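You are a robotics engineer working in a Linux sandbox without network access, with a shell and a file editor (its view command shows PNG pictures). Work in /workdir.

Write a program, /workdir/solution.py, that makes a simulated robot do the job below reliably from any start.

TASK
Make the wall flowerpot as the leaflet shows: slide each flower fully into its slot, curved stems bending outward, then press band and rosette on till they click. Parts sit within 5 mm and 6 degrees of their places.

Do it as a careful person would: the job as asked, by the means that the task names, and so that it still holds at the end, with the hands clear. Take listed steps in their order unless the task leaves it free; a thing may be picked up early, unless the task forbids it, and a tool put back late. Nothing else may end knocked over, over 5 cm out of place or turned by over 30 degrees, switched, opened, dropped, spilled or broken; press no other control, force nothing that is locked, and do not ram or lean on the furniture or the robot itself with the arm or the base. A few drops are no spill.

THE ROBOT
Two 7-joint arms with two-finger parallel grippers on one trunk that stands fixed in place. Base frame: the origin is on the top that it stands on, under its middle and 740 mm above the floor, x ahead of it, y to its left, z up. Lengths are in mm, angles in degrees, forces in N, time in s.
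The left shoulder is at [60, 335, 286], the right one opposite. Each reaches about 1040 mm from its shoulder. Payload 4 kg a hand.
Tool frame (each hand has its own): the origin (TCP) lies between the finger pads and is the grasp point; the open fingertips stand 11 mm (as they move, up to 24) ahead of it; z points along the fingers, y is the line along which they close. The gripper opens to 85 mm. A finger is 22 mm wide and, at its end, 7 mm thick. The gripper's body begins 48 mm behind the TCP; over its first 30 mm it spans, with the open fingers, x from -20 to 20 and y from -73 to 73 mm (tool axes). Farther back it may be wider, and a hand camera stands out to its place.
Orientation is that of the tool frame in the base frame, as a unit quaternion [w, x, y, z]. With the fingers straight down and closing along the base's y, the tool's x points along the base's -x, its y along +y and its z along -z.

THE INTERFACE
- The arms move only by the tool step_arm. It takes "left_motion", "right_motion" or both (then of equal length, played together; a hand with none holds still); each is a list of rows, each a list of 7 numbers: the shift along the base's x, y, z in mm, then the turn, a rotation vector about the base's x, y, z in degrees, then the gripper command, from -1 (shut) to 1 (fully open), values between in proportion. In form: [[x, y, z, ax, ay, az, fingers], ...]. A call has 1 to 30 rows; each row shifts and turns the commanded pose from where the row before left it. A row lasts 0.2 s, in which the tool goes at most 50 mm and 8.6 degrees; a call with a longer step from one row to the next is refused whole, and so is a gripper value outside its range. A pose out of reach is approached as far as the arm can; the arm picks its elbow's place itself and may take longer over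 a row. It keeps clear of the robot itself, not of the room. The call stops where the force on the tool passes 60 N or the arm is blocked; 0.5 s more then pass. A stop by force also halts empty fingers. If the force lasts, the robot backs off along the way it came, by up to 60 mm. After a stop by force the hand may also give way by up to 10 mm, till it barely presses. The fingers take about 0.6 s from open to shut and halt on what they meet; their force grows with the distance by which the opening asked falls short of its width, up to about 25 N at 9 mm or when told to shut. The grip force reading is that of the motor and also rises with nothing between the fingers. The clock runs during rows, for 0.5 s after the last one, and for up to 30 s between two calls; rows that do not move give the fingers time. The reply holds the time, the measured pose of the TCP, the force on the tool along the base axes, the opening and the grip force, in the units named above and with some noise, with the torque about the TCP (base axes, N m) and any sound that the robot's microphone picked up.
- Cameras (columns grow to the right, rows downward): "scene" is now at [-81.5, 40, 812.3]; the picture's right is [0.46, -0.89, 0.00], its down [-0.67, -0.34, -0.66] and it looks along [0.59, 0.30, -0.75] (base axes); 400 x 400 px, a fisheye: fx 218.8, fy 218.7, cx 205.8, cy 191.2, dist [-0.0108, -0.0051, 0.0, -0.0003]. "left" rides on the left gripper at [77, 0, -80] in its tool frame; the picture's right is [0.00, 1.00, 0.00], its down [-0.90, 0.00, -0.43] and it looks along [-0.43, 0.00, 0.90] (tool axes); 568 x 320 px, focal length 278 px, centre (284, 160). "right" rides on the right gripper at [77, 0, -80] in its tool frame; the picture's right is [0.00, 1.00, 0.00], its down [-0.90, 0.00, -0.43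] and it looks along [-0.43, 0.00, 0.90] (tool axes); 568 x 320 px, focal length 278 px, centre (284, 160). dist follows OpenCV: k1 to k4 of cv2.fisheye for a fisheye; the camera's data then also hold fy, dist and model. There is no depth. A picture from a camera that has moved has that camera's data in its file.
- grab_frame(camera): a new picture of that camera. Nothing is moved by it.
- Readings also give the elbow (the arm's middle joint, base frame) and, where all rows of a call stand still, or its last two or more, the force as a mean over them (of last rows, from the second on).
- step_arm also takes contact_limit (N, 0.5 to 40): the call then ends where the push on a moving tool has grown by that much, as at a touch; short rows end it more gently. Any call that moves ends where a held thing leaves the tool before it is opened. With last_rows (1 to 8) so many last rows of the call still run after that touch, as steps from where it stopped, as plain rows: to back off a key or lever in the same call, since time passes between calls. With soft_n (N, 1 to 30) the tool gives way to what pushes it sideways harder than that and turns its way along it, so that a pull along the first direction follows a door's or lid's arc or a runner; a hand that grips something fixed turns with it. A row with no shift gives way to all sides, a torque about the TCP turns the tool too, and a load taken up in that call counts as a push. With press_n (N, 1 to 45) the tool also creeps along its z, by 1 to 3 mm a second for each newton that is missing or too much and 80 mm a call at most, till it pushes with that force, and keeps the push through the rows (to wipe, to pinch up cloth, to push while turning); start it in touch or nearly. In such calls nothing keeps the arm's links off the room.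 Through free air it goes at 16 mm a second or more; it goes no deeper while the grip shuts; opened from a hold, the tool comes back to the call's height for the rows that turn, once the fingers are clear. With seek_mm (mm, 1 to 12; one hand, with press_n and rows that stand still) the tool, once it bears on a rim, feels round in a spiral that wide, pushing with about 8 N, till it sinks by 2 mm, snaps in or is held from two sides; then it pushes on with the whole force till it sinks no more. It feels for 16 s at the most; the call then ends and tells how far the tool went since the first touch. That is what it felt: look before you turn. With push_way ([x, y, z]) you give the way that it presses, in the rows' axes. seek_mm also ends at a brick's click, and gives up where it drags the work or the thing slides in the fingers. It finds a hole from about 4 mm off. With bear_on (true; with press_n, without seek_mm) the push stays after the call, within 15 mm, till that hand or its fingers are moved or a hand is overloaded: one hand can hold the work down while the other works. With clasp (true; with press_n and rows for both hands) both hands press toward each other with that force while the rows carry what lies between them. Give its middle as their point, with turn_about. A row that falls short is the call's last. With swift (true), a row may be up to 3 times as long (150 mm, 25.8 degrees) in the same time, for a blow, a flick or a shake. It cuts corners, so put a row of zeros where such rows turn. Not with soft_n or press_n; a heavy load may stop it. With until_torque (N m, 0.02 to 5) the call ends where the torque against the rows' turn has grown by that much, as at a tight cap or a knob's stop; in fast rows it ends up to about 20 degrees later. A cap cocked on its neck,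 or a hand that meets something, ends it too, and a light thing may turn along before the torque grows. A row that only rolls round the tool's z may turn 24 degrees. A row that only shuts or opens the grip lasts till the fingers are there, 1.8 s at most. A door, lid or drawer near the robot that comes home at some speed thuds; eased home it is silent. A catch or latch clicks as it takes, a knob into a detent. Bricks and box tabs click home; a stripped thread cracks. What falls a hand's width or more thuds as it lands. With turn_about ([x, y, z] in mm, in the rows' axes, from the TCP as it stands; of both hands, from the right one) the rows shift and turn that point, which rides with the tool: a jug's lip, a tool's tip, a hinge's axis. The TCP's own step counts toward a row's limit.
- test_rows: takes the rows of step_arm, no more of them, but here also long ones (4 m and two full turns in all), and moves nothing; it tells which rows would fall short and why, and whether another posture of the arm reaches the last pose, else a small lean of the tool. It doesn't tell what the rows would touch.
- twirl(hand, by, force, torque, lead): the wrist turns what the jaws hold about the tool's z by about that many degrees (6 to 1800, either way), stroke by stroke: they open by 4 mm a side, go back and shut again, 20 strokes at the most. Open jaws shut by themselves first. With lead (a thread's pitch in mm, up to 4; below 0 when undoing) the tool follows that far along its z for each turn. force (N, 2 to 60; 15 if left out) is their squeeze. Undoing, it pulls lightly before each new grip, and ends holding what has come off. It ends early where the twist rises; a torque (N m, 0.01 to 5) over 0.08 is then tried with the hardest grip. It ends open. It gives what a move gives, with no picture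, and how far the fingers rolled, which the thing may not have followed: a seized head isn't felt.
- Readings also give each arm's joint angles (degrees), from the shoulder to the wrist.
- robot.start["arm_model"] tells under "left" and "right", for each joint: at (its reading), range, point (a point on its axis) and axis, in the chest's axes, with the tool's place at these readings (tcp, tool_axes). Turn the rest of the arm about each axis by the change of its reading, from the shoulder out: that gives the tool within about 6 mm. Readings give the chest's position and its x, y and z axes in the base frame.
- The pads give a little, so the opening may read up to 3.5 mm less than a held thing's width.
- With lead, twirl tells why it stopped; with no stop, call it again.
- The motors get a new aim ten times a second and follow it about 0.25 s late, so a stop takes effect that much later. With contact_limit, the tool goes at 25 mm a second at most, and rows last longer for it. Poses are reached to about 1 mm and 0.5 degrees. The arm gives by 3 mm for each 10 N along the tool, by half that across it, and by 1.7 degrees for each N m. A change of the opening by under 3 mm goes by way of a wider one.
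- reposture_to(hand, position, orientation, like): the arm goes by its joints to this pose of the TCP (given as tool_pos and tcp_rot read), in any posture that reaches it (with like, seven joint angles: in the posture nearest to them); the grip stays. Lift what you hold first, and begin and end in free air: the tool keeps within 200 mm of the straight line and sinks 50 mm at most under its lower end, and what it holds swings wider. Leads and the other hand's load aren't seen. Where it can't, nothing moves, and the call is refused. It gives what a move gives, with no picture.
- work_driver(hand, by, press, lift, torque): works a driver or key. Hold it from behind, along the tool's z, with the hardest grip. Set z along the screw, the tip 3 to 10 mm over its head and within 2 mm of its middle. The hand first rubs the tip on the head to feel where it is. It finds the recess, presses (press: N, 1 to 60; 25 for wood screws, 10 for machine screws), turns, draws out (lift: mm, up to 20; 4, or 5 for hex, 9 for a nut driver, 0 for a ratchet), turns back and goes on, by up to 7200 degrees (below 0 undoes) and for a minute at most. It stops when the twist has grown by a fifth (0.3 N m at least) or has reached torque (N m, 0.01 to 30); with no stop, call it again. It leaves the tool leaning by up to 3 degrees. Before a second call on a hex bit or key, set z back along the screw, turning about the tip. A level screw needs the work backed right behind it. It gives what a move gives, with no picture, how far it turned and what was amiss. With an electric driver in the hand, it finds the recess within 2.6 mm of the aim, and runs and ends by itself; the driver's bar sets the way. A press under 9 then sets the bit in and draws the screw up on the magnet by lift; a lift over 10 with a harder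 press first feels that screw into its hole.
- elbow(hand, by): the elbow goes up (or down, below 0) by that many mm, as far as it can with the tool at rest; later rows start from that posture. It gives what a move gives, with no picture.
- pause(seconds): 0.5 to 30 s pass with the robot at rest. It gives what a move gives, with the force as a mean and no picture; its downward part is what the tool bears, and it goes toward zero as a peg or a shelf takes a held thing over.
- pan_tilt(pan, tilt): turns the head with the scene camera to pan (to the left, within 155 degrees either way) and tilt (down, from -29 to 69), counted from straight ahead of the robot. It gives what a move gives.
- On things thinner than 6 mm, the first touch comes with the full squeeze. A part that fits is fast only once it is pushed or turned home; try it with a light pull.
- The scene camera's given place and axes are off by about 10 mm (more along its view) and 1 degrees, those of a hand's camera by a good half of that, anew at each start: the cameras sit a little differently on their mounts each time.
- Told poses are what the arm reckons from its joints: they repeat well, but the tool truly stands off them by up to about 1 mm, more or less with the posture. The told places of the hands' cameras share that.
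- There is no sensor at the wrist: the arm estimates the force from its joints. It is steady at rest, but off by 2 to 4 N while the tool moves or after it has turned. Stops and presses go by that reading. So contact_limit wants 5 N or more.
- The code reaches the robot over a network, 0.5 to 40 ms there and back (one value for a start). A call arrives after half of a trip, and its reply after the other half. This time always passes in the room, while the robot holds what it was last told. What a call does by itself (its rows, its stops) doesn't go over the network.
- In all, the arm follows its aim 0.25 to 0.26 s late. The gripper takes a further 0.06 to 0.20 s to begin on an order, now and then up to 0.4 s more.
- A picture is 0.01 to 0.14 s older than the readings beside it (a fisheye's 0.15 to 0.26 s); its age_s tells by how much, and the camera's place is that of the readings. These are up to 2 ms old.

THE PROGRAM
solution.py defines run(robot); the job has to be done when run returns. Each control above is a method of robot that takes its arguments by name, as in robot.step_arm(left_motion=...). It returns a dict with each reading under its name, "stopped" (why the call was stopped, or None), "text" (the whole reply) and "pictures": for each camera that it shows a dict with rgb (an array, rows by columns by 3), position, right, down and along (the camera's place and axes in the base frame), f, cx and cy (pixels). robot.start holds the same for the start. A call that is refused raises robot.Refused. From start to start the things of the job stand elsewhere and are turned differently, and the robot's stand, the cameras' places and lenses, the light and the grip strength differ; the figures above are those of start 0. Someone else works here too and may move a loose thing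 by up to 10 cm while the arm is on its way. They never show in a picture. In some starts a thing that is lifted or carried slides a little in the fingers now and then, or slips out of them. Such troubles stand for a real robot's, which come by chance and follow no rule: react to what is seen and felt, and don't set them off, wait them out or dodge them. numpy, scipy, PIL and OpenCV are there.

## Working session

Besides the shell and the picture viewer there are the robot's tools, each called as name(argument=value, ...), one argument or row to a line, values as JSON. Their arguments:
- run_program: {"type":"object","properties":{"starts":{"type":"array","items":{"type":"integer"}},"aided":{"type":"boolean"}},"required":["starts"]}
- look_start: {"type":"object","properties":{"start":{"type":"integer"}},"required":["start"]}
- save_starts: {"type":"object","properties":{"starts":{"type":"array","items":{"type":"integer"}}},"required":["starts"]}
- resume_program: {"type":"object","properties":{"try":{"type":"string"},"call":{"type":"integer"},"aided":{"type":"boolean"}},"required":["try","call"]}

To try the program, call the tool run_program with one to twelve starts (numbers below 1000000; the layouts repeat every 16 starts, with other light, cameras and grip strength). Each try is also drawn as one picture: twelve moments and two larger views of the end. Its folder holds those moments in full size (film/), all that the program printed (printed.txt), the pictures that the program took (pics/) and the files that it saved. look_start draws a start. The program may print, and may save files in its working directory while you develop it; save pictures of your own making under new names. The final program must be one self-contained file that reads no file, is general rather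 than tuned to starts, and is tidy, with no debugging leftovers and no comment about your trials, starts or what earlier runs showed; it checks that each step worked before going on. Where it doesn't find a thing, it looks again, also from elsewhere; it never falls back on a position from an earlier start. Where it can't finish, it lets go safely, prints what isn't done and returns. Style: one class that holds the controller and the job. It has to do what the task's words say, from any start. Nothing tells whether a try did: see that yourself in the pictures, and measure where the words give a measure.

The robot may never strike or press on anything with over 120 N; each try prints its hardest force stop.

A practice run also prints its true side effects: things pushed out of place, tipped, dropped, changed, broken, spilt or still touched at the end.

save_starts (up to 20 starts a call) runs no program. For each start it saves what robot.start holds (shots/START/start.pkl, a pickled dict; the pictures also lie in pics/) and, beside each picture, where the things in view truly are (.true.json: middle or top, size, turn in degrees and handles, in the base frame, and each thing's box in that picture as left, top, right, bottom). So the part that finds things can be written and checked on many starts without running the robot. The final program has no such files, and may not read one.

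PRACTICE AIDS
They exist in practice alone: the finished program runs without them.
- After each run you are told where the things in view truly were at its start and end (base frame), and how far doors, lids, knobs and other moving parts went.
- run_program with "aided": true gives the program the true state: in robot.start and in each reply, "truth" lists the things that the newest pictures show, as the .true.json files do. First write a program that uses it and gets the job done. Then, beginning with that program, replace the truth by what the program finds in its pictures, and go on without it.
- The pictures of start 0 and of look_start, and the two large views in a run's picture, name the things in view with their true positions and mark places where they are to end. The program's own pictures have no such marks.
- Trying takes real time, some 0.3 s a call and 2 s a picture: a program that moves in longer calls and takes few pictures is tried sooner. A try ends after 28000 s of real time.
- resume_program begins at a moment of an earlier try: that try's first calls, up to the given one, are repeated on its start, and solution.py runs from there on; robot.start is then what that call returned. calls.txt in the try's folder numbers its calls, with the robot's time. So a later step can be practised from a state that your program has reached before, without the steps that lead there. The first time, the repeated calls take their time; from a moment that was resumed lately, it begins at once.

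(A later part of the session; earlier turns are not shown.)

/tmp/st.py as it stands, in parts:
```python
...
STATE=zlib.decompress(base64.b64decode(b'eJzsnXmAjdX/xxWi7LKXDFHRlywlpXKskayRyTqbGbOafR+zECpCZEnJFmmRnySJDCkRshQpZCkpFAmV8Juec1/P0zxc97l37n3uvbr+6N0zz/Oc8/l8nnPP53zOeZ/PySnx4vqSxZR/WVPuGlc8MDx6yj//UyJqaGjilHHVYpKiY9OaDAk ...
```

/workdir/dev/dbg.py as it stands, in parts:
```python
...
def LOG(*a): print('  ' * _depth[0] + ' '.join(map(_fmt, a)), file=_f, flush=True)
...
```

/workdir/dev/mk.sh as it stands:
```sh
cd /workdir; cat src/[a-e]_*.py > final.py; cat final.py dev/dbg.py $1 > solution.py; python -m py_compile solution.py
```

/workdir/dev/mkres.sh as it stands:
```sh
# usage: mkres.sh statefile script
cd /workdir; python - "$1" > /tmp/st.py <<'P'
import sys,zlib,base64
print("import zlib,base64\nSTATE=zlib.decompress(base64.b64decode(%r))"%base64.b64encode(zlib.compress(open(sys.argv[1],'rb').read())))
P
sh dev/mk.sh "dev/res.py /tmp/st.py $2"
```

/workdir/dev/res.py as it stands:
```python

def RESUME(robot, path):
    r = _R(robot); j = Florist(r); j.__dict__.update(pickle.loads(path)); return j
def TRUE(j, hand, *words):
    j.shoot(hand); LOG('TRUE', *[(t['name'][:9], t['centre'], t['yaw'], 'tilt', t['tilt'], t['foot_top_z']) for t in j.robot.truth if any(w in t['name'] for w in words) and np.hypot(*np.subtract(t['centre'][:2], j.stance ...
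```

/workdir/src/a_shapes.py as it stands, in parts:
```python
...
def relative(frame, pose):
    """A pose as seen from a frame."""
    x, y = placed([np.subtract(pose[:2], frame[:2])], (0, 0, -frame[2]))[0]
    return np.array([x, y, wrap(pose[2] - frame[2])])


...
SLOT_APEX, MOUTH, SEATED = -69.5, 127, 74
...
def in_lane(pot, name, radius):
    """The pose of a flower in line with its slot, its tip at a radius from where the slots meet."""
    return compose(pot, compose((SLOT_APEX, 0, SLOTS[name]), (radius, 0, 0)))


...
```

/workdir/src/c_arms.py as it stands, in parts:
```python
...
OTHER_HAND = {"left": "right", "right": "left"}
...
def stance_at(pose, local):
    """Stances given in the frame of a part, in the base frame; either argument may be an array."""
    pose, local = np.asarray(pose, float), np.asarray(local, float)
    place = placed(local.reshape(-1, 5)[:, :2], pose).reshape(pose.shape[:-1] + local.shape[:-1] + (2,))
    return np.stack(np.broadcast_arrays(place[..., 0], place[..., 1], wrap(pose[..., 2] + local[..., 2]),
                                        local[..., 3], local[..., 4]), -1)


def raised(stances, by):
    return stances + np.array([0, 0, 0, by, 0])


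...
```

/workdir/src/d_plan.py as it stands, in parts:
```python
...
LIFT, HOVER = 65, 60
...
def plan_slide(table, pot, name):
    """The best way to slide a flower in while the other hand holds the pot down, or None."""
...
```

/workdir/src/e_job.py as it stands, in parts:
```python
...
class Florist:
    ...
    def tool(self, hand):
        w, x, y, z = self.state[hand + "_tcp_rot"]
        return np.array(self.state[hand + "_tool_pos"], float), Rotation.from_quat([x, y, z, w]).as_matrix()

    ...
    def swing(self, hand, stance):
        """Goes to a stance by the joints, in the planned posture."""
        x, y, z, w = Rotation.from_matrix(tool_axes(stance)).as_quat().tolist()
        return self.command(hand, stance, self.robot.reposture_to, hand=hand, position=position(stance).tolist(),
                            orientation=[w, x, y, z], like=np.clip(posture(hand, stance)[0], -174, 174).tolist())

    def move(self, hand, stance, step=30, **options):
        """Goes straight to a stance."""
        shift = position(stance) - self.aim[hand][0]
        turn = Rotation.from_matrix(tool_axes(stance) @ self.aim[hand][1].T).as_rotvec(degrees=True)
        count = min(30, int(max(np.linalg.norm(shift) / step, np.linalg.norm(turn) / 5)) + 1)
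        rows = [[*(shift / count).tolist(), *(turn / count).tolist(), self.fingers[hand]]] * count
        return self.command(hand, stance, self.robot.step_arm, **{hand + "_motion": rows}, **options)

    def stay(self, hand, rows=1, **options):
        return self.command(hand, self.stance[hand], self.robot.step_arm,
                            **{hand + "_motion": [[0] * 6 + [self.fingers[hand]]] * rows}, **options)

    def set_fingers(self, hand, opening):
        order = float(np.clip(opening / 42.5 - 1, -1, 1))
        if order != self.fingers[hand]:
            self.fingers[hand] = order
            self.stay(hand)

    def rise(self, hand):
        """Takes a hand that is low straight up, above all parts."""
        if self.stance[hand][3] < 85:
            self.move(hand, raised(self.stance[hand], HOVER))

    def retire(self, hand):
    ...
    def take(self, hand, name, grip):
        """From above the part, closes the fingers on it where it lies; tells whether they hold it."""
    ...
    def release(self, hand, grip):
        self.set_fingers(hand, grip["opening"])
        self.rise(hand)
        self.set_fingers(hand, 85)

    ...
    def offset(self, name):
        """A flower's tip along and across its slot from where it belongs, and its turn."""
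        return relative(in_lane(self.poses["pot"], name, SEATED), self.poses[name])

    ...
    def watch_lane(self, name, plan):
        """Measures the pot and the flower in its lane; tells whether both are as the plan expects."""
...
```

```bash
cd /workdir && grep -v "^ *pic" runs/019_start0/log.txt | cut -c1-210 | sed -n '20,330p'
```

```text
  @call 30
  > carry pot {hand=left grip={stance=[-19.0 0.0 0.0 54.7 0.0]} goal=[325.0 520.0 112.5] crowding=[]}
    > find left pot [319.4 403.8 -10.7 119.7 0.0]
      . 31 repo r 125.20 [290.0, -690.6, 299.8] F [0.9, 0.3, 1.1] op 85.30
      . 32 repo l 133.80 [342.7, 398.7, 178.0] F [0.0, 1.9, -0.7] op 85.30
      fit pot {pose=[337.9 401.1 -10.8] score=0.99 seen=1.00 spread=0.28} moved [-0.4 0.9 -0.1] lift 0.00
    > take left pot {stance=[-19.0 0.0 0.0 54.7 0.0]}
      . 34 repo l 136.20 [319.0, 404.9, 114.8] F [1.7, 0.4, 0.4] op 85.30
      fit pot {pose=[339.1 400.9 -10.7] score=0.97 seen=0.94 spread=0.23} moved [1.3 0.0 0.1] lift 0.00
      . 36 step l 137.60 [319.1, 405.0, 114.9] F [1.1, 0.7, 0.7] op 29.60
      . 37 step l 138.50 [320.2, 404.1, 80.5] F [1.4, -0.1, 1.6] op 29.60
      . 38 step l 140.00 [320.2, 404.0, 54.5] F [-0.7, 0.0, -0.3] op 29.60 contact_limit=8
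      . 39 step l 141.20 [320.2, 404.0, 54.6] F [-0.8, 0.4, -0.2] op 6.10
    < take True
    . 40 step l 142.90 [320.2, 404.0, 120.1] F [-1.1, 1.0, -3.8] op 6.10
    . 41 repo l 145.40 [317.5, 415.5, 119.2] F [0.4, 0.6, -3.1] op 6.10
    . 42 repo l 148.00 [314.8, 427.2, 119.6] F [2.7, 0.2, -4.0] op 6.10
    . 43 repo l 150.60 [312.6, 438.2, 119.6] F [3.7, 0.4, -5.3] op 6.10
    . 44 repo l 153.20 [310.1, 450.0, 120.2] F [5.1, 0.6, -5.7] op 6.10
    . 45 repo l 155.60 [317.8, 467.4, 119.9] F [4.1, 0.2, -5.2] op 6.10
    . 46 repo l 158.10 [324.5, 484.3, 119.3] F [3.0, 0.8, -5.6] op 6.10
    . 47 repo l 160.50 [332.4, 502.8, 119.5] F [1.8, -0.6, -3.7] op 6.10
  < carry True
  > put_down pot {hand=left grip={stance=[-19.0 0.0 0.0 54.7 0.0]} goal=[325.0 520.0 112.5] crowding=[]}
    . 48 step l 163.60 [331.8, 502.3, 55.2] F [1.4, 3.0, 0.0] op 6.10 contact_limit=8
    . 49 step l 164.50 [331.8, 502.3, 55.2] F [1.3, 2.3, -0.5] op 29.90
    . 50 step l 165.60 [331.9, 502.2, 115.8] F [1.6, 1.3, -2.4] op 29.90
    . 51 step l 166.90 [332.2, 502.4, 115.1] F [1.1, 2.4, -0.8] op 85.30
    > find left pot [332.3 502.4 -247.5 115.2 0.0]
      . 52 repo l 169.80 [324.5, 524.9, 178.6] F [2.0, 1.7, -1.8] op 85.30
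      fit pot {pose=[323.7 518.5 113.2] score=0.99 seen=1.00 spread=0.33} moved [-0.9 1.8 0.7] lift 0.00
> advance yellow aster
  @call 53
  > put_aside right tulip
    > carry right tulip {hand=left grip={stance=[136.0 -2.6 -4.6 27.1 0.0]} goal=[460.0 480.0 -117.0] crowding=[]}
      > find left right tulip [253.7 671.0 178.4 92.1 0.0]
        . 54 repo l 173.00 [238.2, 678.5, 178.1] F [2.5, 2.9, -2.0] op 85.30
        fit right tulip {pose=[389.1 675.4 -176.9] score=0.97 seen=0.99 spread=0.34} moved [0.5 0.0 0.1] lift 0.00
      > take left right tulip {stance=[136.0 -2.6 -4.6 27.1 0.0]}
        . 56 repo l 175.80 [253.2, 671.0, 86.8] F [2.9, 1.2, -0.6] op 85.30
        fit right tulip {pose=[389.1 675.3 -177.0] score=0.96 seen=0.93 spread=0.35} moved [0.1 0.1 -0.1] lift 0.00
        . 58 step l 177.10 [253.1, 671.0, 86.8] F [2.5, 1.3, -0.7] op 24.40
        . 59 step l 178.10 [253.0, 670.9, 53.0] F [1.9, 1.4, -0.4] op 24.40
        . 60 step l 179.60 [253.0, 670.7, 26.6] F [0.5, 0.3, 0.5] op 24.40 contact_limit=8
        . 61 step l 180.70 [253.1, 670.8, 26.9] F [0.2, 0.4, 1.4] op 13.60
      < take True
      . 62 step l 182.40 [253.1, 670.4, 92.3] F [-0.1, 1.4, -2.1] op 13.60
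      . 63 repo l 184.90 [301.0, 567.4, 92.3] F [0.4, 2.9, -1.5] op 13.60
      . 64 repo l 187.60 [348.3, 464.0, 92.2] F [0.5, 2.2, -1.1] op 13.60
      . 65 repo l 190.30 [395.7, 359.9, 91.9] F [0.6, 2.2, -1.0] op 13.60
    < carry True
    > put_down right tulip {hand=left grip={stance=[136.0 -2.6 -4.6 27.1 0.0]} goal=[460.0 480.0 -117.0] crowding=[]}
      . 66 step l 193.40 [395.9, 359.7, 27.2] F [-0.4, -1.1, 3.2] op 13.60 contact_limit=8
      . 67 step l 194.80 [395.9, 359.8, 27.3] F [-0.6, -0.9, 2.8] op 24.40
      . 68 step l 196.00 [395.9, 360.3, 87.8] F [-0.2, -0.7, -0.3] op 24.40
      . 69 step l 197.30 [395.9, 360.3, 87.5] F [-0.9, -0.7, -0.1] op 85.30
      > find left right tulip [395.9 360.0 238.4 87.6 0.0]
        . 70 repo l 200.80 [382.3, 350.7, 177.3] F [-0.3, 0.6, -1.4] op 85.30
        fit right tulip {pose=[462.3 477.8 -118.0] score=0.97 seen=0.99 spread=0.33} moved [0.9 3.1 -1.1] lift 0.00
> advance yellow aster
  @call 71
  > carry yellow aster {hand=left grip={stance=[149.0 0.0 0.0 27.1 0.0]} goal=[298.3 577.8 113.2] crowding=[]}
    > find left yellow aster [196.9 806.7 173.7 92.1 0.0]
      . 72 repo l 209.10 [195.7, 807.5, 178.1] F [-0.1, -1.3, 1.5] op 85.30
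      fit yellow aster {pose=[343.5 790.6 173.8] score=0.98 seen=0.99 spread=0.34} moved [1.5 -0.1 0.1] lift 0.00
    > take left yellow aster {stance=[149.0 0.0 0.0 27.1 0.0]}
      . 74 repo l 211.10 [195.0, 806.8, 86.4] F [0.5, -1.2, 1.3] op 85.30
      fit yellow aster {pose=[343.8 790.3 173.7] score=0.93 seen=0.88 spread=0.36} moved [-0.3 0.3 -0.1] lift 0.00
      . 76 step l 212.40 [195.1, 806.8, 86.7] F [0.4, -1.1, 0.5] op 23.50
      . 77 step l 213.40 [195.8, 806.6, 53.1] F [-0.5, -0.5, 0.8] op 23.50
      . 78 step l 214.60 [196.2, 807.2, 45.8] F [0.4, -1.5, -0.1] op 23.50 contact_limit=8 STOP row 1 (le..es on the row's line, as far along as the tool got {'stopped in row 1 (left hand)': "the force on the t
      . 79 step l 215.80 [195.9, 806.4, 106.2] F [0.3, -1.8, -1.6] op 23.50
      . 80 step l 217.10 [195.6, 806.4, 105.7] F [0.4, -1.5, -2.3] op 85.30
    < take False
  < carry False
> advance yellow aster
  @call 80
  > carry yellow aster {hand=left grip={stance=[149.0 0.0 0.0 27.1 0.0]} goal=[298.3 577.8 113.2] crowding=[]}
    > find left yellow aster [195.7 806.6 173.7 92.1 0.0]
      . 81 repo l 219.00 [194.7, 807.0, 177.8] F [0.5, -0.4, -1.4] op 85.30
      fit yellow aster {pose=[334.2 746.0 168.4] score=0.12 seen=0.99 spread=4.55} moved [4.7 45.0 -5.3] lift 0.00
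      fit yellow aster {pose=[393.6 696.0 161.3] score=0.93 seen=0.87 spread=0.48} moved [0.0 0.0 -0.0] lift 0.00
  < carry False
> advance yellow aster
  @call 82
  > carry yellow aster {hand=left grip={stance=[149.0 0.0 0.0 27.1 0.0]} goal=[298.3 577.8 113.2] crowding=[]}
    > find left yellow aster [252.4 743.8 161.3 92.1 0.0]
      . 83 repo l 220.30 [251.3, 744.0, 177.8] F [-0.8, -0.2, -0.2] op 85.30
      fit yellow aster {pose=[393.9 696.1 161.3] score=0.97 seen=0.99 spread=0.34} moved [-0.3 -0.2 0.0] lift 0.00
    > take left yellow aster {stance=[149.0 0.0 0.0 27.1 0.0]}
      . 85 repo l 222.50 [253.1, 743.5, 87.0] F [0.5, -2.4, 0.8] op 85.30
      fit yellow aster {pose=[393.6 695.8 161.2] score=0.93 seen=0.88 spread=0.35} moved [0.3 0.4 -0.1] lift 0.00
      . 87 step l 223.70 [253.2, 743.5, 87.1] F [0.3, -1.7, 0.5] op 23.50
      . 88 step l 224.60 [252.0, 743.7, 52.7] F [-1.5, -1.6, 1.2] op 23.50
      . 89 step l 226.20 [252.6, 743.9, 27.2] F [1.0, 0.6, -1.4] op 23.50 contact_limit=8
      . 90 step l 227.30 [252.6, 744.0, 27.2] F [0.2, 0.7, -1.4] op 11.90
    < take True
    . 91 step l 229.00 [252.4, 743.4, 92.2] F [1.6, 1.3, -3.0] op 11.90
    . 92 repo l 230.80 [246.0, 729.7, 91.9] F [1.9, 1.0, -0.7] op 11.90
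    . 93 repo l 232.80 [240.1, 714.9, 92.2] F [1.4, 0.3, -1.9] op 11.90
  < carry True
  > put_down yellow aster {hand=left grip={stance=[149.0 0.0 0.0 27.1 0.0]} goal=[298.3 577.8 113.2] crowding=[]}
    . 94 step l 235.80 [239.6, 714.7, 29.2] F [1.1, -0.5, 5.2] op 11.90 contact_limit=8
    . 95 step l 236.80 [239.4, 714.6, 27.3] F [-0.6, -1.7, 0.4] op 24.10
    . 96 step l 237.90 [239.5, 715.1, 87.8] F [0.6, -0.3, -0.6] op 24.10
    . 97 step l 239.20 [239.7, 715.0, 87.5] F [-0.2, 0.4, 0.6] op 84.70
    > find left yellow aster [239.6 714.7 113.2 87.6 0.0]
      . 98 repo l 241.40 [239.2, 715.6, 178.1] F [0.3, -0.4, -0.1] op 84.70
      fit yellow aster {pose=[296.9 578.1 113.2] score=0.96 seen=0.99 spread=0.36} moved [0.8 1.1 0.0] lift 0.00
> advance yellow aster
  @call 99
  > slide_in yellow aster
    > watch_lane yellow aster {hand=left hold=[327.3 492.7 -106.8 50.4 35.0] merit=30.50}
      . 100 repo l 252.10 [277.4, 626.7, 217.6] F [-3.2, 0.5, 1.5] op 84.70
      fit pot {pose=[323.8 518.8 113.0] score=0.99 seen=1.00 spread=0.34} moved [0.3 -0.3 -0.2] lift 0.00
      fit yellow aster {pose=[297.9 578.9 113.1] score=0.91 seen=0.75 spread=0.36} moved [0.3 -1.2 -0.1] lift 0.00
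    < watch_lane True
    OFFSET yellow aster [60.8 0.4 0.2] pot [323.8 518.8 113.0]
    > hold_pot right [327.3 492.7 -106.8 50.4 35.0]
      . 102 step r 253.30 [290.1, -690.5, 299.7] F [-1.6, -2.7, 0.2] op 60.00
      . 103 repo r 259.60 [327.2, 492.5, 111.1] F [0.3, -1.1, 1.0] op 60.30
      fit pot {pose=[323.0 519.8 113.0] score=0.89 seen=0.84 spread=0.23} moved [1.2 0.4 0.0] lift 0.00
      . 105 step r 260.60 [327.1, 492.4, 62.1] F [0.8, -0.1, 2.5] op 60.00
      . 106 step r 262.70 [327.5, 493.3, 50.7] F [-0.6, -1.9, 2.4] op 60.30 contact_limit=6
      . 107 step r 264.40 [329.1, 497.3, 50.0] F [-2.0, -5.4, 16.8] op 62.30 press_n=18 {'right_still pressing with': 18}
    < hold_pot True
    > watch_lane yellow aster {hand=left hold=[327.3 492.7 -106.8 50.4 35.0] merit=30.50}
      fit pot {pose=[325.4 523.6 112.7] score=0.90 seen=0.82 spread=0.39} moved [2.5 -3.7 -0.3] lift 0.00
      fit yellow aster {pose=[298.0 579.0 113.2] score=0.92 seen=0.75 spread=0.37} moved [0.1 -0.1 0.1] lift 0.00
    < watch_lane True
    OFFSET yellow aster [57.2 3.9 0.5] pot [325.4 523.6 112.7]
    > take left yellow aster {stance=[86.5 -0.0 180.0 29.1 -15.0]}
      . 109 repo l 268.80 [264.0, 658.1, 89.1] F [-0.9, -0.4, 1.6] op 84.70 {'right_still pressing with': 18}
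      fit yellow aster {pose=[297.2 578.9 113.2] score=0.86 seen=0.56 spread=0.24} moved [0.3 0.8 -0.0] lift 0.00
      . 111 step l 270.20 [264.1, 658.2, 89.9] F [-2.1, -1.3, 1.5] op 26.10 {'right_still pressing with': 18}
      . 112 step l 271.10 [262.8, 658.7, 55.0] F [-2.4, -2.3, 3.0] op 26.10 {'right_still pressing with': 18}
      . 113 step l 272.70 [262.9, 657.9, 29.0] F [0.8, 0.9, -0.4] op 26.10 contact_limit=8 {'right_still pressing with': 18}
      . 114 step l 273.60 [262.9, 658.2, 29.5] F [0.0, 0.6, -0.8] op 11.90 {'right_still pressing with': 18}
    < take True
    . 115 step l 274.50 [268.1, 659.9, 30.1] F [-1.5, -1.1, -2.1] op 11.90 {'right_still pressing with': 18}
    . 116 step l 280.00 [291.5, 605.2, 29.6] F [2.6, 2.1, 0.7] op 11.90 contact_limit=12 {'right_still pressing with': 18}
    . 117 step l 281.10 [291.4, 605.3, 29.8] F [2.3, 1.9, 0.2] op 26.10 {'right_still pressing with': 18}
    . 118 step l 282.20 [290.8, 605.1, 90.2] F [1.8, 2.0, 0.4] op 26.10 {'right_still pressing with': 18}
    . 119 step l 283.60 [290.9, 605.2, 89.9] F [1.2, 3.2, -0.5] op 84.70 {'right_still pressing with': 18}
    > watch_lane yellow aster {hand=left hold=[327.3 492.7 -106.8 50.4 35.0] merit=30.50}
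      . 120 repo l 287.70 [277.2, 626.7, 218.1] F [1.9, 2.5, -1.1] op 84.70 {'right_still pressing with': 18}
      fit pot {pose=[325.4 523.4 112.7] score=0.90 seen=0.82 spread=0.37} moved [-0.2 0.1 -0.0] lift 0.00
      fit yellow aster {pose=[324.7 525.1 112.7] score=0.91 seen=0.89 spread=0.55} moved [0.2 0.0 0.0] lift 0.00
    < watch_lane True
    OFFSET yellow aster [-2.6 -0.0 0.1] pot [325.4 523.4 112.7]
    > take left yellow aster {stance=[153.4 -0.0 180.0 29.1 -15.0]}
      . 122 repo l 292.10 [265.7, 666.9, 89.1] F [1.0, 1.7, 1.5] op 84.70 {'right_still pressing with': 18}
      fit yellow aster {pose=[324.3 525.4 112.8] score=0.90 seen=0.80 spread=0.30} moved [0.4 0.3 0.1] lift 0.00
      . 124 step l 293.40 [265.6, 666.9, 89.5] F [1.3, 1.5, 1.5] op 23.50 {'right_still pressing with': 18}
      . 125 step l 294.30 [264.8, 666.8, 55.0] F [1.7, 1.6, 0.9] op 23.50 {'right_still pressing with': 18}
      . 126 step l 295.90 [264.8, 666.7, 28.9] F [-0.5, 0.1, 1.1] op 23.50 contact_limit=8 {'right_still pressing with': 18}
      . 127 step l 296.80 [264.8, 666.7, 29.1] F [-0.4, 0.0, 0.4] op 12.50 {'right_still pressing with': 18}
    < take True
    . 128 step l 297.50 [264.8, 666.7, 29.1] F [0.0, 0.1, 0.1] op 12.50 contact_limit=12 {'right_still pressing with': 18}
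    . 129 step l 298.90 [264.8, 666.7, 29.4] F [-0.4, -0.3, -0.3] op 24.40 {'right_still pressing with': 18}
    . 130 step l 300.00 [264.6, 665.9, 89.7] F [1.1, 0.3, -0.3] op 24.40 {'right_still pressing with': 18}
    . 131 step l 301.30 [264.7, 666.0, 89.7] F [1.1, 0.5, -0.9] op 85.30 {'right_still pressing with': 18}
    > watch_lane yellow aster {hand=left hold=[327.3 492.7 -106.8 50.4 35.0] merit=30.50}
      . 132 repo l 305.70 [277.4, 626.1, 218.1] F [0.4, 3.4, -2.5] op 85.30 {'right_still pressing with': 18}
      fit pot {pose=[325.4 523.8 113.0] score=0.89 seen=0.82 spread=0.38} moved [0.4 -0.2 0.3] lift 0.00
      fit yellow aster {pose=[324.8 525.4 113.0] score=0.93 seen=0.89 spread=0.50} moved [0.6 -0.2 0.4] lift 0.00
    < watch_lane True
    OFFSET yellow aster [-2.7 -0.0 0.0] pot [325.4 523.8 113.0]
    > take left yellow aster {stance=[153.4 -0.0 180.0 29.1 -15.0]}
      . 134 repo l 310.10 [264.6, 666.5, 88.9] F [-0.1, -0.7, 1.2] op 85.30 {'right_still pressing with': 18}
      fit yellow aster {pose=[324.8 525.5 113.1] score=0.90 seen=0.80 spread=0.29} moved [0.0 -0.0 0.1] lift 0.00
      . 136 step l 311.40 [264.7, 666.5, 89.3] F [-1.2, -0.6, 0.1] op 23.50 {'right_still pressing with': 18}
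      . 137 step l 312.40 [264.1, 666.8, 55.3] F [-1.2, 0.6, 1.5] op 23.50 {'right_still pressing with': 18}
      . 138 step l 313.90 [264.4, 666.8, 29.4] F [1.8, 0.5, 0.0] op 23.50 contact_limit=8 {'right_still pressing with': 18}
      . 139 step l 315.00 [264.4, 666.8, 29.6] F [2.4, 0.2, -0.3] op 12.50 {'right_still pressing with': 18}
    < take True
    . 140 step l 315.70 [264.4, 666.8, 29.6] F [0.3, 0.3, 0.0] op 12.50 contact_limit=12 {'right_still pressing with': 18}
    . 141 step l 316.60 [264.4, 666.9, 29.9] F [-0.2, 0.1, -0.2] op 24.40 {'right_still pressing with': 18}
    . 142 step l 317.70 [265.2, 666.6, 89.6] F [-1.1, 0.0, -2.5] op 24.40 {'right_still pressing with': 18}
    . 143 step l 319.00 [265.2, 666.5, 89.9] F [-0.4, 0.0, -1.7] op 85.30 {'right_still pressing with': 18}
    > watch_lane yellow aster {hand=left hold=[327.3 492.7 -106.8 50.4 35.0] merit=30.50}
      . 144 repo l 323.40 [277.4, 626.3, 217.6] F [-0.9, 1.8, -5.1] op 85.30 {'right_still pressing with': 18}
      fit pot {pose=[325.7 523.9 112.9] score=0.90 seen=0.82 spread=0.38} moved [-0.1 -0.3 -0.1] lift 0.00
      fit yellow aster {pose=[324.7 525.4 113.2] score=0.93 seen=0.89 spread=0.52} moved [0.2 0.1 0.2] lift 0.00
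    < watch_lane True
    OFFSET yellow aster [-2.7 0.4 0.2] pot [325.7 523.9 112.9]
    . 146 step r 324.40 [328.0, 495.5, 50.9] F [-2.0, 0.6, 0.2] op 60.30 STOP row 3 (ri..e tool; the commanded pose is now the measured one {'stopped in row 3 (right hand)': 'the held thing left the tool; the c
    . 147 repo r 331.10 [289.7, -690.6, 300.2] F [-1.1, 0.5, -2.5] op 60.00
> advance yellow aster
  @call 147
  > slide_in yellow aster
    > watch_lane yellow aster {hand=left hold=[329.2 498.1 -107.1 50.4 35.0] merit=30.50}
      . 148 repo l 331.90 [279.9, 632.5, 217.6] F [0.1, 0.4, -2.5] op 85.30
      fit pot {pose=[327.6 515.6 112.1] score=0.98 seen=1.00 spread=0.37} moved [-8.4 1.5 -0.8] lift 0.00
      fit yellow aster {pose=[323.4 524.8 112.7] score=0.94 seen=0.91 spread=0.48} moved [-0.1 1.4 -0.5] lift 0.00
    < watch_lane True
    OFFSET yellow aster [5.6 0.4 0.5] pot [327.6 515.6 112.1]
    > hold_pot right [329.2 498.1 -107.1 50.4 35.0]
      . 150 repo r 338.80 [329.4, 497.9, 109.9] F [-1.0, 0.1, 0.4] op 60.00
      fit pot {pose=[327.1 516.6 112.7] score=0.86 seen=0.79 spread=0.24} moved [1.2 0.0 0.6] lift 0.00
      . 152 step r 339.70 [329.4, 497.9, 61.9] F [-0.7, -0.3, 1.0] op 60.00
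      . 153 step r 341.80 [329.0, 498.8, 50.6] F [-0.5, -0.1, -0.3] op 60.30 contact_limit=6
      . 154 step r 343.60 [330.3, 502.7, 50.0] F [-2.8, -6.5, 16.8] op 62.30 press_n=18 {'right_still pressing with': 18}
    < hold_pot True
    > watch_lane yellow aster {hand=left hold=[329.2 498.1 -107.1 50.4 35.0] merit=30.50}
      fit pot {pose=[329.5 519.5 112.9] score=0.89 seen=0.78 spread=0.37} moved [1.7 -3.3 0.1] lift 0.00
      fit yellow aster {pose=[326.9 526.4 113.9] score=0.92 seen=0.89 spread=0.51} moved [0.2 -3.9 1.3] lift 0.00
    < watch_lane True
    OFFSET yellow aster [2.9 -0.4 1.1] pot [329.5 519.5 112.9]
    > take left yellow aster {stance=[86.5 -0.0 180.0 29.1 -15.0]}
      . 156 repo l 347.70 [291.8, 605.4, 89.7] F [-0.3, -0.2, -2.3] op 85.30 {'right_still pressing with': 18}
      fit yellow aster {pose=[327.0 527.3 114.3] score=0.81 seen=0.47 spread=0.49} moved [0.7 -0.4 0.4] lift 0.00
      . 158 step l 349.10 [291.5, 605.3, 89.0] F [0.2, -0.1, -2.0] op 26.10 {'right_still pressing with': 18}
      . 159 step l 350.00 [291.6, 606.2, 55.2] F [-1.8, -0.8, 0.1] op 26.10 {'right_still pressing with': 18}
      . 160 step l 351.50 [291.5, 605.9, 29.2] F [1.5, -0.8, 0.2] op 26.10 contact_limit=8 {'right_still pressing with': 18}
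      . 161 step l 352.70 [291.5, 606.0, 29.5] F [1.7, -0.9, -0.3] op 11.90 {'right_still pressing with': 18}
    < take True
    . 162 step l 353.40 [293.0, 605.6, 29.5] F [0.1, -1.4, -1.1] op 11.90 {'right_still pressing with': 18}
    . 163 step l 354.50 [295.3, 601.5, 29.9] F [0.4, 4.0, -0.7] op 11.90 contact_limit=12 {'right_still pressing with': 18}
    . 164 step l 355.40 [295.7, 600.7, 30.1] F [0.0, 3.9, -2.5] op 26.10 {'right_still pressing with': 18}
    . 165 step l 356.50 [295.2, 600.4, 90.2] F [1.0, 3.7, -1.3] op 26.10 {'right_still pressing with': 18}
    . 166 step l 357.80 [295.1, 600.9, 90.1] F [1.2, 1.7, -1.6] op 84.70 {'right_still pressing with': 18}
    > watch_lane yellow aster {hand=left hold=[329.2 498.1 -107.1 50.4 35.0] merit=30.50}
      . 167 repo l 362.00 [279.5, 632.0, 218.3] F [0.8, 3.6, -1.8] op 84.70 {'right_still pressing with': 18}
      fit pot {pose=[329.4 519.7 113.1] score=0.90 seen=0.79 spread=0.39} moved [0.2 -0.0 0.3] lift 0.00
      fit yellow aster {pose=[328.6 520.7 112.7] score=0.92 seen=0.88 spread=0.53} moved [-0.0 0.4 -0.1] lift 0.00
    < watch_lane True
    OFFSET yellow aster [-3.2 0.4 -0.4] pot [329.4 519.7 113.1]
    > take left yellow aster {stance=[153.4 -0.0 180.0 29.1 -15.0]}
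      . 169 repo l 366.40 [269.5, 662.6, 89.7] F [0.9, 0.8, -0.6] op 84.70 {'right_still pressing with': 18}
      fit yellow aster {pose=[328.5 521.3 112.8] score=0.91 seen=0.80 spread=0.29} moved [0.5 -0.2 0.1] lift 0.00
      . 171 step l 367.80 [269.0, 662.5, 89.7] F [0.6, 2.4, -1.1] op 23.50 {'right_still pressing with': 18}
      . 172 step l 368.80 [268.7, 662.6, 55.1] F [0.6, 2.4, -0.9] op 23.50 {'right_still pressing with': 18}
      . 173 step l 370.40 [269.1, 663.0, 29.6] F [0.6, -1.5, 2.3] op 23.50 contact_limit=8 {'right_still pressing with': 18}
      . 174 step l 371.50 [269.2, 663.1, 30.0] F [0.8, -1.4, 1.7] op 12.50 {'right_still pressing with': 18}
    < take True
    . 175 step l 372.20 [269.2, 663.0, 29.9] F [0.2, 0.0, -0.2] op 12.50 contact_limit=12 {'right_still pressing with': 18}
    . 176 step l 373.30 [269.0, 662.8, 29.1] F [0.2, 0.4, -0.7] op 24.40 {'right_still pressing with': 18}
    . 177 step l 374.40 [268.9, 662.6, 89.8] F [-1.2, 1.3, -2.8] op 24.40 {'right_still pressing with': 18}
    . 178 step l 375.70 [268.9, 662.8, 89.8] F [0.4, 0.8, -3.0] op 85.30 {'right_still pressing with': 18}
    > watch_lane yellow aster {hand=left hold=[329.2 498.1 -107.1 50.4 35.0] merit=30.50}
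      . 179 repo l 380.00 [280.0, 632.1, 218.2] F [-0.5, 3.8, -3.3] op 85.30 {'right_still pressing with': 18}
      fit pot {pose=[328.9 520.2 112.7] score=0.88 seen=0.79 spread=0.37} moved [0.6 0.3 -0.4] lift 0.00
      fit yellow aster {pose=[328.5 521.1 112.7] score=0.92 seen=0.88 spread=0.61} moved [0.7 0.3 -0.4] lift 0.00
    < watch_lane True
    OFFSET yellow aster [-3.4 0.0 -0.1] pot [328.9 520.2 112.7]
    > take left yellow aster {stance=[153.4 -0.0 180.0 29.1 -15.0]}
      . 181 repo l 384.30 [268.9, 662.6, 89.1] F [-1.1, 0.8, -1.7] op 85.30 {'right_still pressing with': 18}
      fit yellow aster {pose=[328.0 521.2 112.7] score=0.90 seen=0.79 spread=0.29} moved [0.3 0.4 -0.0] lift 0.00
      . 183 step l 385.70 [268.8, 662.7, 89.6] F [-0.8, 0.7, -1.7] op 23.50 {'right_still pressing with': 18}
      . 184 step l 386.60 [268.6, 662.1, 55.8] F [0.6, 1.2, -0.3] op 24.10 {'right_still pressing with': 18}
      . 185 step l 388.10 [268.8, 662.5, 29.0] F [0.4, -1.6, -0.8] op 24.10 contact_limit=8 {'right_still pressing with': 18}
      . 186 step l 389.30 [268.8, 662.5, 29.3] F [-0.2, -0.9, -0.6] op 12.50 {'right_still pressing with': 18}
    < take True
    . 187 step l 390.00 [268.8, 662.5, 29.3] F [0.0, -0.1, -0.1] op 12.50 contact_limit=12 {'right_still pressing with': 18}
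    . 188 step l 390.90 [269.0, 662.4, 29.7] F [0.0, 0.1, 0.0] op 24.40 {'right_still pressing with': 18}
    . 189 step l 392.00 [268.6, 663.0, 90.1] F [-0.4, 1.8, -0.9] op 24.40 {'right_still pressing with': 18}
    . 190 step l 393.10 [268.6, 662.9, 89.4] F [0.9, 2.0, -1.2] op 85.30 {'right_still pressing with': 18}
    > watch_lane yellow aster {hand=left hold=[329.2 498.1 -107.1 50.4 35.0] merit=30.50}
      . 191 repo l 397.30 [280.0, 631.7, 218.0] F [-0.6, 4.3, -4.3] op 85.30 {'right_still pressing with': 18}
      fit pot {pose=[329.4 520.4 113.0] score=0.89 seen=0.78 spread=0.40} moved [-0.0 -0.5 0.3] lift 0.00
      fit yellow aster {pose=[328.6 521.1 112.9] score=0.93 seen=0.88 spread=0.55} moved [0.4 -0.0 0.1] lift 0.00
    < watch_lane True
    OFFSET yellow aster [-3.5 0.4 -0.1] pot [329.4 520.4 113.0]
    . 193 step r 398.30 [329.3, 500.1, 50.9] F [-1.3, -0.2, -2.3] op 60.30 STOP row 3 (ri..e tool; the commanded pose is now the measured one {'stopped in row 3 (right hand)': 'the held thing left the tool; the
    . 194 repo r 405.00 [290.2, -690.3, 300.3] F [-0.4, 1.0, -3.4] op 60.00 {'heard': 'thud, thud'}
> advance yellow aster
  @call 194
  > slide_in yellow aster
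    > watch_lane yellow aster {hand=left hold=[332.9 494.6 -107.0 50.4 35.0] merit=30.50}
      . 195 repo l 405.80 [283.0, 628.5, 217.8] F [0.1, 3.7, -2.4] op 85.30
      fit pot {pose=[329.4 520.4 113.0] score=0.00 seen=1.00 spread=inf} moved [0.0 0.0 0.0] lift 0.00
    < watch_lane False
    OFFSET yellow aster [-3.5 0.4 -0.1] pot [329.4 520.4 113.0]
    > find left pot [283.5 628.4 -67.0 217.8 15.0]
      . 197 repo l 407.60 [330.9, 514.1, 178.4] F [1.3, 3.9, -1.6] op 85.30
      fit pot {pose=[329.4 520.4 113.0] score=0.00 seen=1.00 spread=inf} moved [0.0 0.0 0.0] lift 0.00
      fit pot {pose=[329.4 520.4 113.0] score=0.00 seen=1.00 spread=inf} moved [0.0 0.0 0.0] lift 0.00
      . 199 repo l 412.40 [313.9, 518.9, 297.6] F [-3.5, 1.8, -0.5] op 85.30
      fit pot {pose=[329.4 520.4 113.0] score=0.00 seen=1.00 spread=inf} moved [0.0 0.0 0.0] lift 0.00
      fit pot {pose=[329.4 520.4 113.0] score=0.00 seen=1.00 spread=inf} moved [0.0 0.0 0.0] lift 0.00
      . 201 repo l 419.10 [370.0, 159.4, 420.3] F [3.4, 3.8, -2.8] op 85.30
      . 203 repo l 426.60 [370.1, 480.1, 420.1] F [2.6, 1.7, -2.8] op 85.30
      . 205 repo l 430.50 [369.7, 800.0, 419.8] F [2.6, 2.5, -1.5] op 85.30
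      . 207 repo l 434.10 [289.9, 689.6, 299.7] F [2.0, 3.2, -0.1] op 85.30
      . 208 step r 435.20 [290.5, -690.1, 300.0] F [-2.2, -0.1, -2.8] op 85.30
      . 209 repo r 439.20 [370.6, -479.9, 419.7] F [-0.9, -2.9, -3.4] op 85.30
      . 211 repo r 447.20 [369.9, -159.6, 419.9] F [0.1, -1.0, -1.6] op 85.30
      . 213 repo r 450.70 [370.0, 160.3, 419.7] F [-1.7, -3.0, -0.8] op 85.30
      . 215 repo r 457.70 [290.3, -690.2, 299.8] F [0.5, 0.3, -1.9] op 85.30
      . 216 repo l 463.40 [369.6, 50.2, 420.3] F [3.8, 3.0, -3.2] op 85.30
      . 218 repo l 466.80 [369.4, 320.2, 420.3] F [4.3, 1.5, -1.9] op 85.30
      . 220 repo l 470.30 [370.0, 640.1, 419.6] F [3.5, 0.5, -0.9] op 85.30
      REFUSED reposture_to [370.0, 880.0, 420.0] it found no way there; nothing moved
Traceback (most recent call last):
  File "solution.py", line 1233, in run
    try: _run(_R(robot))
         ~~~~^^^^^^^^^^^
  File "solution.py", line 1183, in run
    Florist(robot).build()
    ~~~~~~~~~~~~~~~~~~~~^^
  File "solution.py", line 1177, in build
    self.advance(name)
    ~~~~~~~~~~~~^^^^^^
  File "solution.py", line 1213, in w
    try: r = g(self, *a, **k)
             ~^^^^^^^^^^^^^^^
  File "solution.py", line 1163, in advance
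    return self.slide_in(name)
           ~~~~~~~~~~~~~^^^^^^
  File "solution.py", line 1213, in w
```

View /workdir/runs/019_start0/film.png

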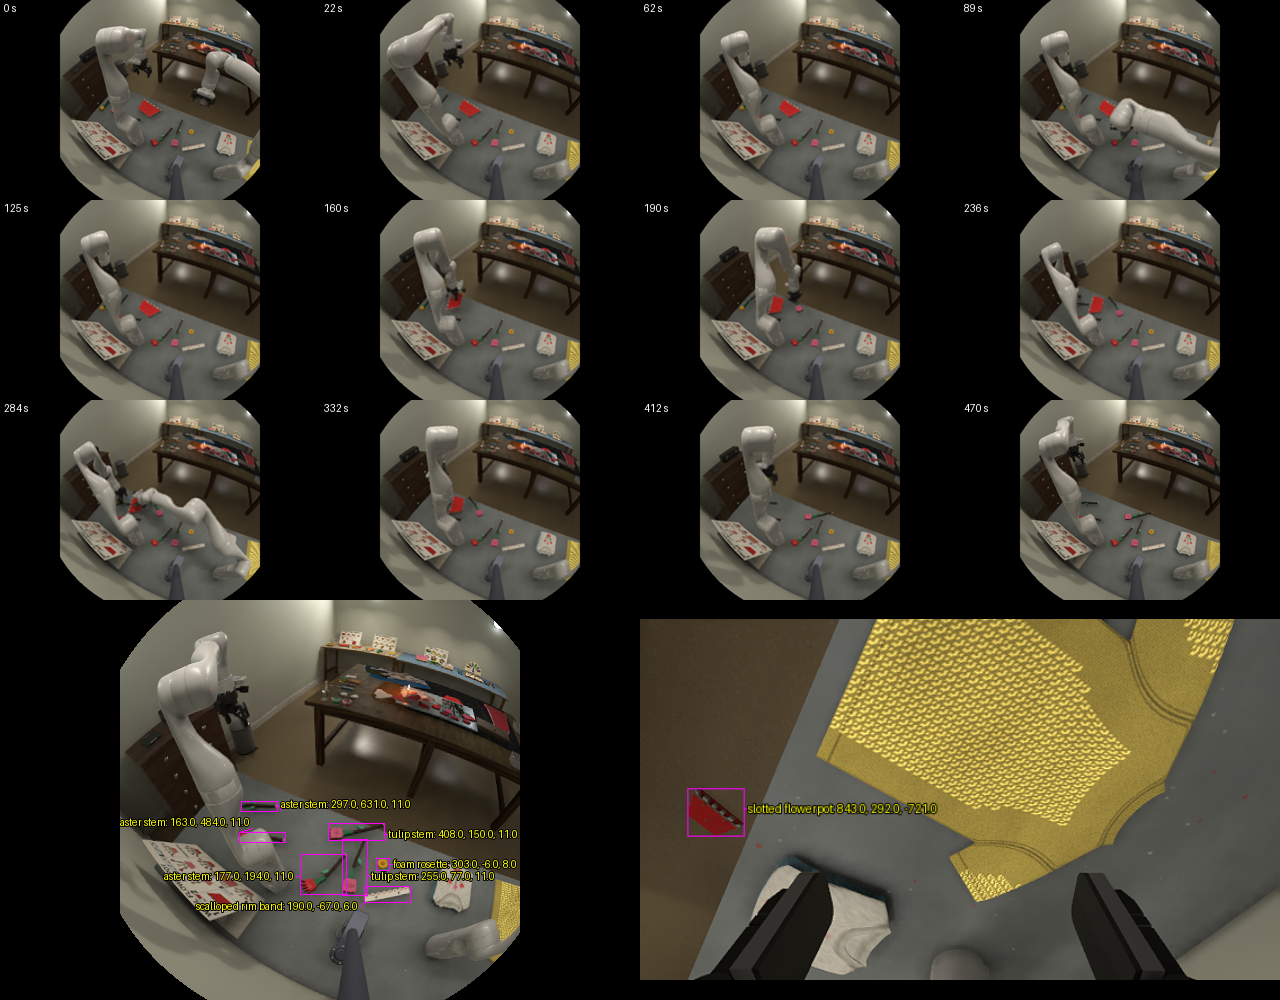

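```bash
cd /workdir && python - <<'E'
import re
p='src/e_job.py'; s=open(p).read()
s=s.replace('''        if self.stance[hand][3] < 85:
            self.move(hand, raised(self.stance[hand], HOVER))
''','''        for _ in range(4):
            if self.stance[hand][3] < 80:
                self.move(hand, raised(self.stance[hand], HOVER))
''')
open(p,'w').write(s)
E
cat > dev/e13.py <<'E'
def run(robot):
  try:
    j=RESUME(robot,STATE)
    name='yellow aster'
    plan=plan_slide(j.table,j.poses['pot'],name); hand=plan['hand']; holder=OTHER_HAND[hand]
    j.watch_lane(name,plan)
    st=plan['hold']
    j.set_fingers(holder,60); j.swing(holder,raised(st,HOVER)); j.move(holder,raised(st,12)); j.move(holder,raised(st,-2),2,contact_limit=6)
    a=j.tool(holder)[0]
    j.stay(holder,6,press_n=10,push_way=[0,0,-1],bear_on=True)
    drag=j.tool(holder)[0]-a; LOG('drag',drag, j.state['text'])
    j.watch_lane(name,plan)
    grip=plan['neck']; radius=SEATED+j.offset(name)[0]
    j.take(hand,name,grip); pot=j.poses['pot']
    j.move(hand,raised(stance_at(in_lane(pot,name,radius),grip['stance']),.3),3)
    j.move(hand,raised(stance_at(in_lane(pot,name,76),grip['stance']),.3),4,contact_limit=12)
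    for r in range(74,58,-1):
        j.move(hand,raised(stance_at(in_lane(pot,name,r),grip['stance']),.3),3)
        F=np.array(j.state[hand+'_wrist_force']); 
        LOG('R',r,'meas',relative(in_lane(pot,name,0),(*j.tool(hand)[0][:2],0))[0]-grip['stance'][0],'F',relative((0,0,pot[2]),(*F[:2],0))[:2], 'holder',j.tool(holder)[0])
        if np.hypot(*F[:2])>11: break
    j.release(hand,grip); j.watch_lane(name,plan); TRUE(j,hand,'pot','aster')
    o=j.robot.step_arm(**{holder+'_motion':[[drag[0]/3,drag[1]/3,1,0,0,0,j.fingers[holder]]]*3}); j.state=o; LOG(o['text'])
    j.aim[holder]=j.tool(holder)
    j.watch_lane(name,plan)
    j.rise(holder); j.watch_lane(name,plan)
  except Exception: LOG(traceback.format_exc())
E
sh dev/mkres.sh runs/019_start0/state99.pkl dev/e13.py; sed -n 95,102p runs/019_start0/calls.txt | cut -c1-150
```

```text
95 236.8 s step_arm
96 237.9 s step_arm
97 239.2 s step_arm
98 241.4 s reposture_to
99 241.4 s grab_frame
100 252.1 s reposture_to
101 252.1 s grab_frame
102 253.3 s step_arm
```

resume_program(
  try="019_start0",
  call=99,
  aided=true,
)

```text
start 0: the program ran to its end; ended at 298 s after 41 calls; force stops 0; side effects: none; picture: runs/020_start0/film.png
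truly, at the start (base frame, mm): slotted flowerpot middle [338.0, 402.0, 19.0], turned -101.0 degrees; tulip stem middle [255.0, 77.0, 11.0], turned 91.0 degrees; aster stem middle [219.0, 803.0, 11.0], turned 84.0 degrees; tulip stem middle [265.0, 688.0, 11.0], turned 93.0 degrees; aster stem middle [177.0, 194.0, 11.0], turned 78.0 degrees; scalloped rim band middle [190.0, -67.0, 6.0], turned 123.0 degrees; foam rosette middle [303.0, -6.0, 8.0], turned 7.0 degrees; folded white t-shirt middle [301.0, -325.0, 30.0], turned 91.0 degrees; folded blue t-shirt middle [306.0, -319.0, 10.0], turned 89.0 degrees
truly, at the end (base frame, mm): slotted flowerpot middle [327.0, 520.0, 19.0], turned 23.0 degrees; aster stem middle [163.0, 484.0, 11.0], turned 16.0 degrees; tulip stem middle [255.0, 77.0, 11.0], turned 91.0 degrees; aster stem middle [276.0, 637.0, 11.0], turned 23.0 degrees; tulip stem middle [387.0, 379.0, 11.0], turned 152.0 degrees; aster stem middle [177.0, 194.0, 11.0], turned 78.0 degrees; scalloped rim band middle [190.0, -67.0, 6.0], turned 123.0 degrees; foam rosette middle [303.0, -6.0, 8.0], turned 7.0 degrees; leaflet middle [-115.0, 538.0, 133.0], turned 87.0 degrees
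```

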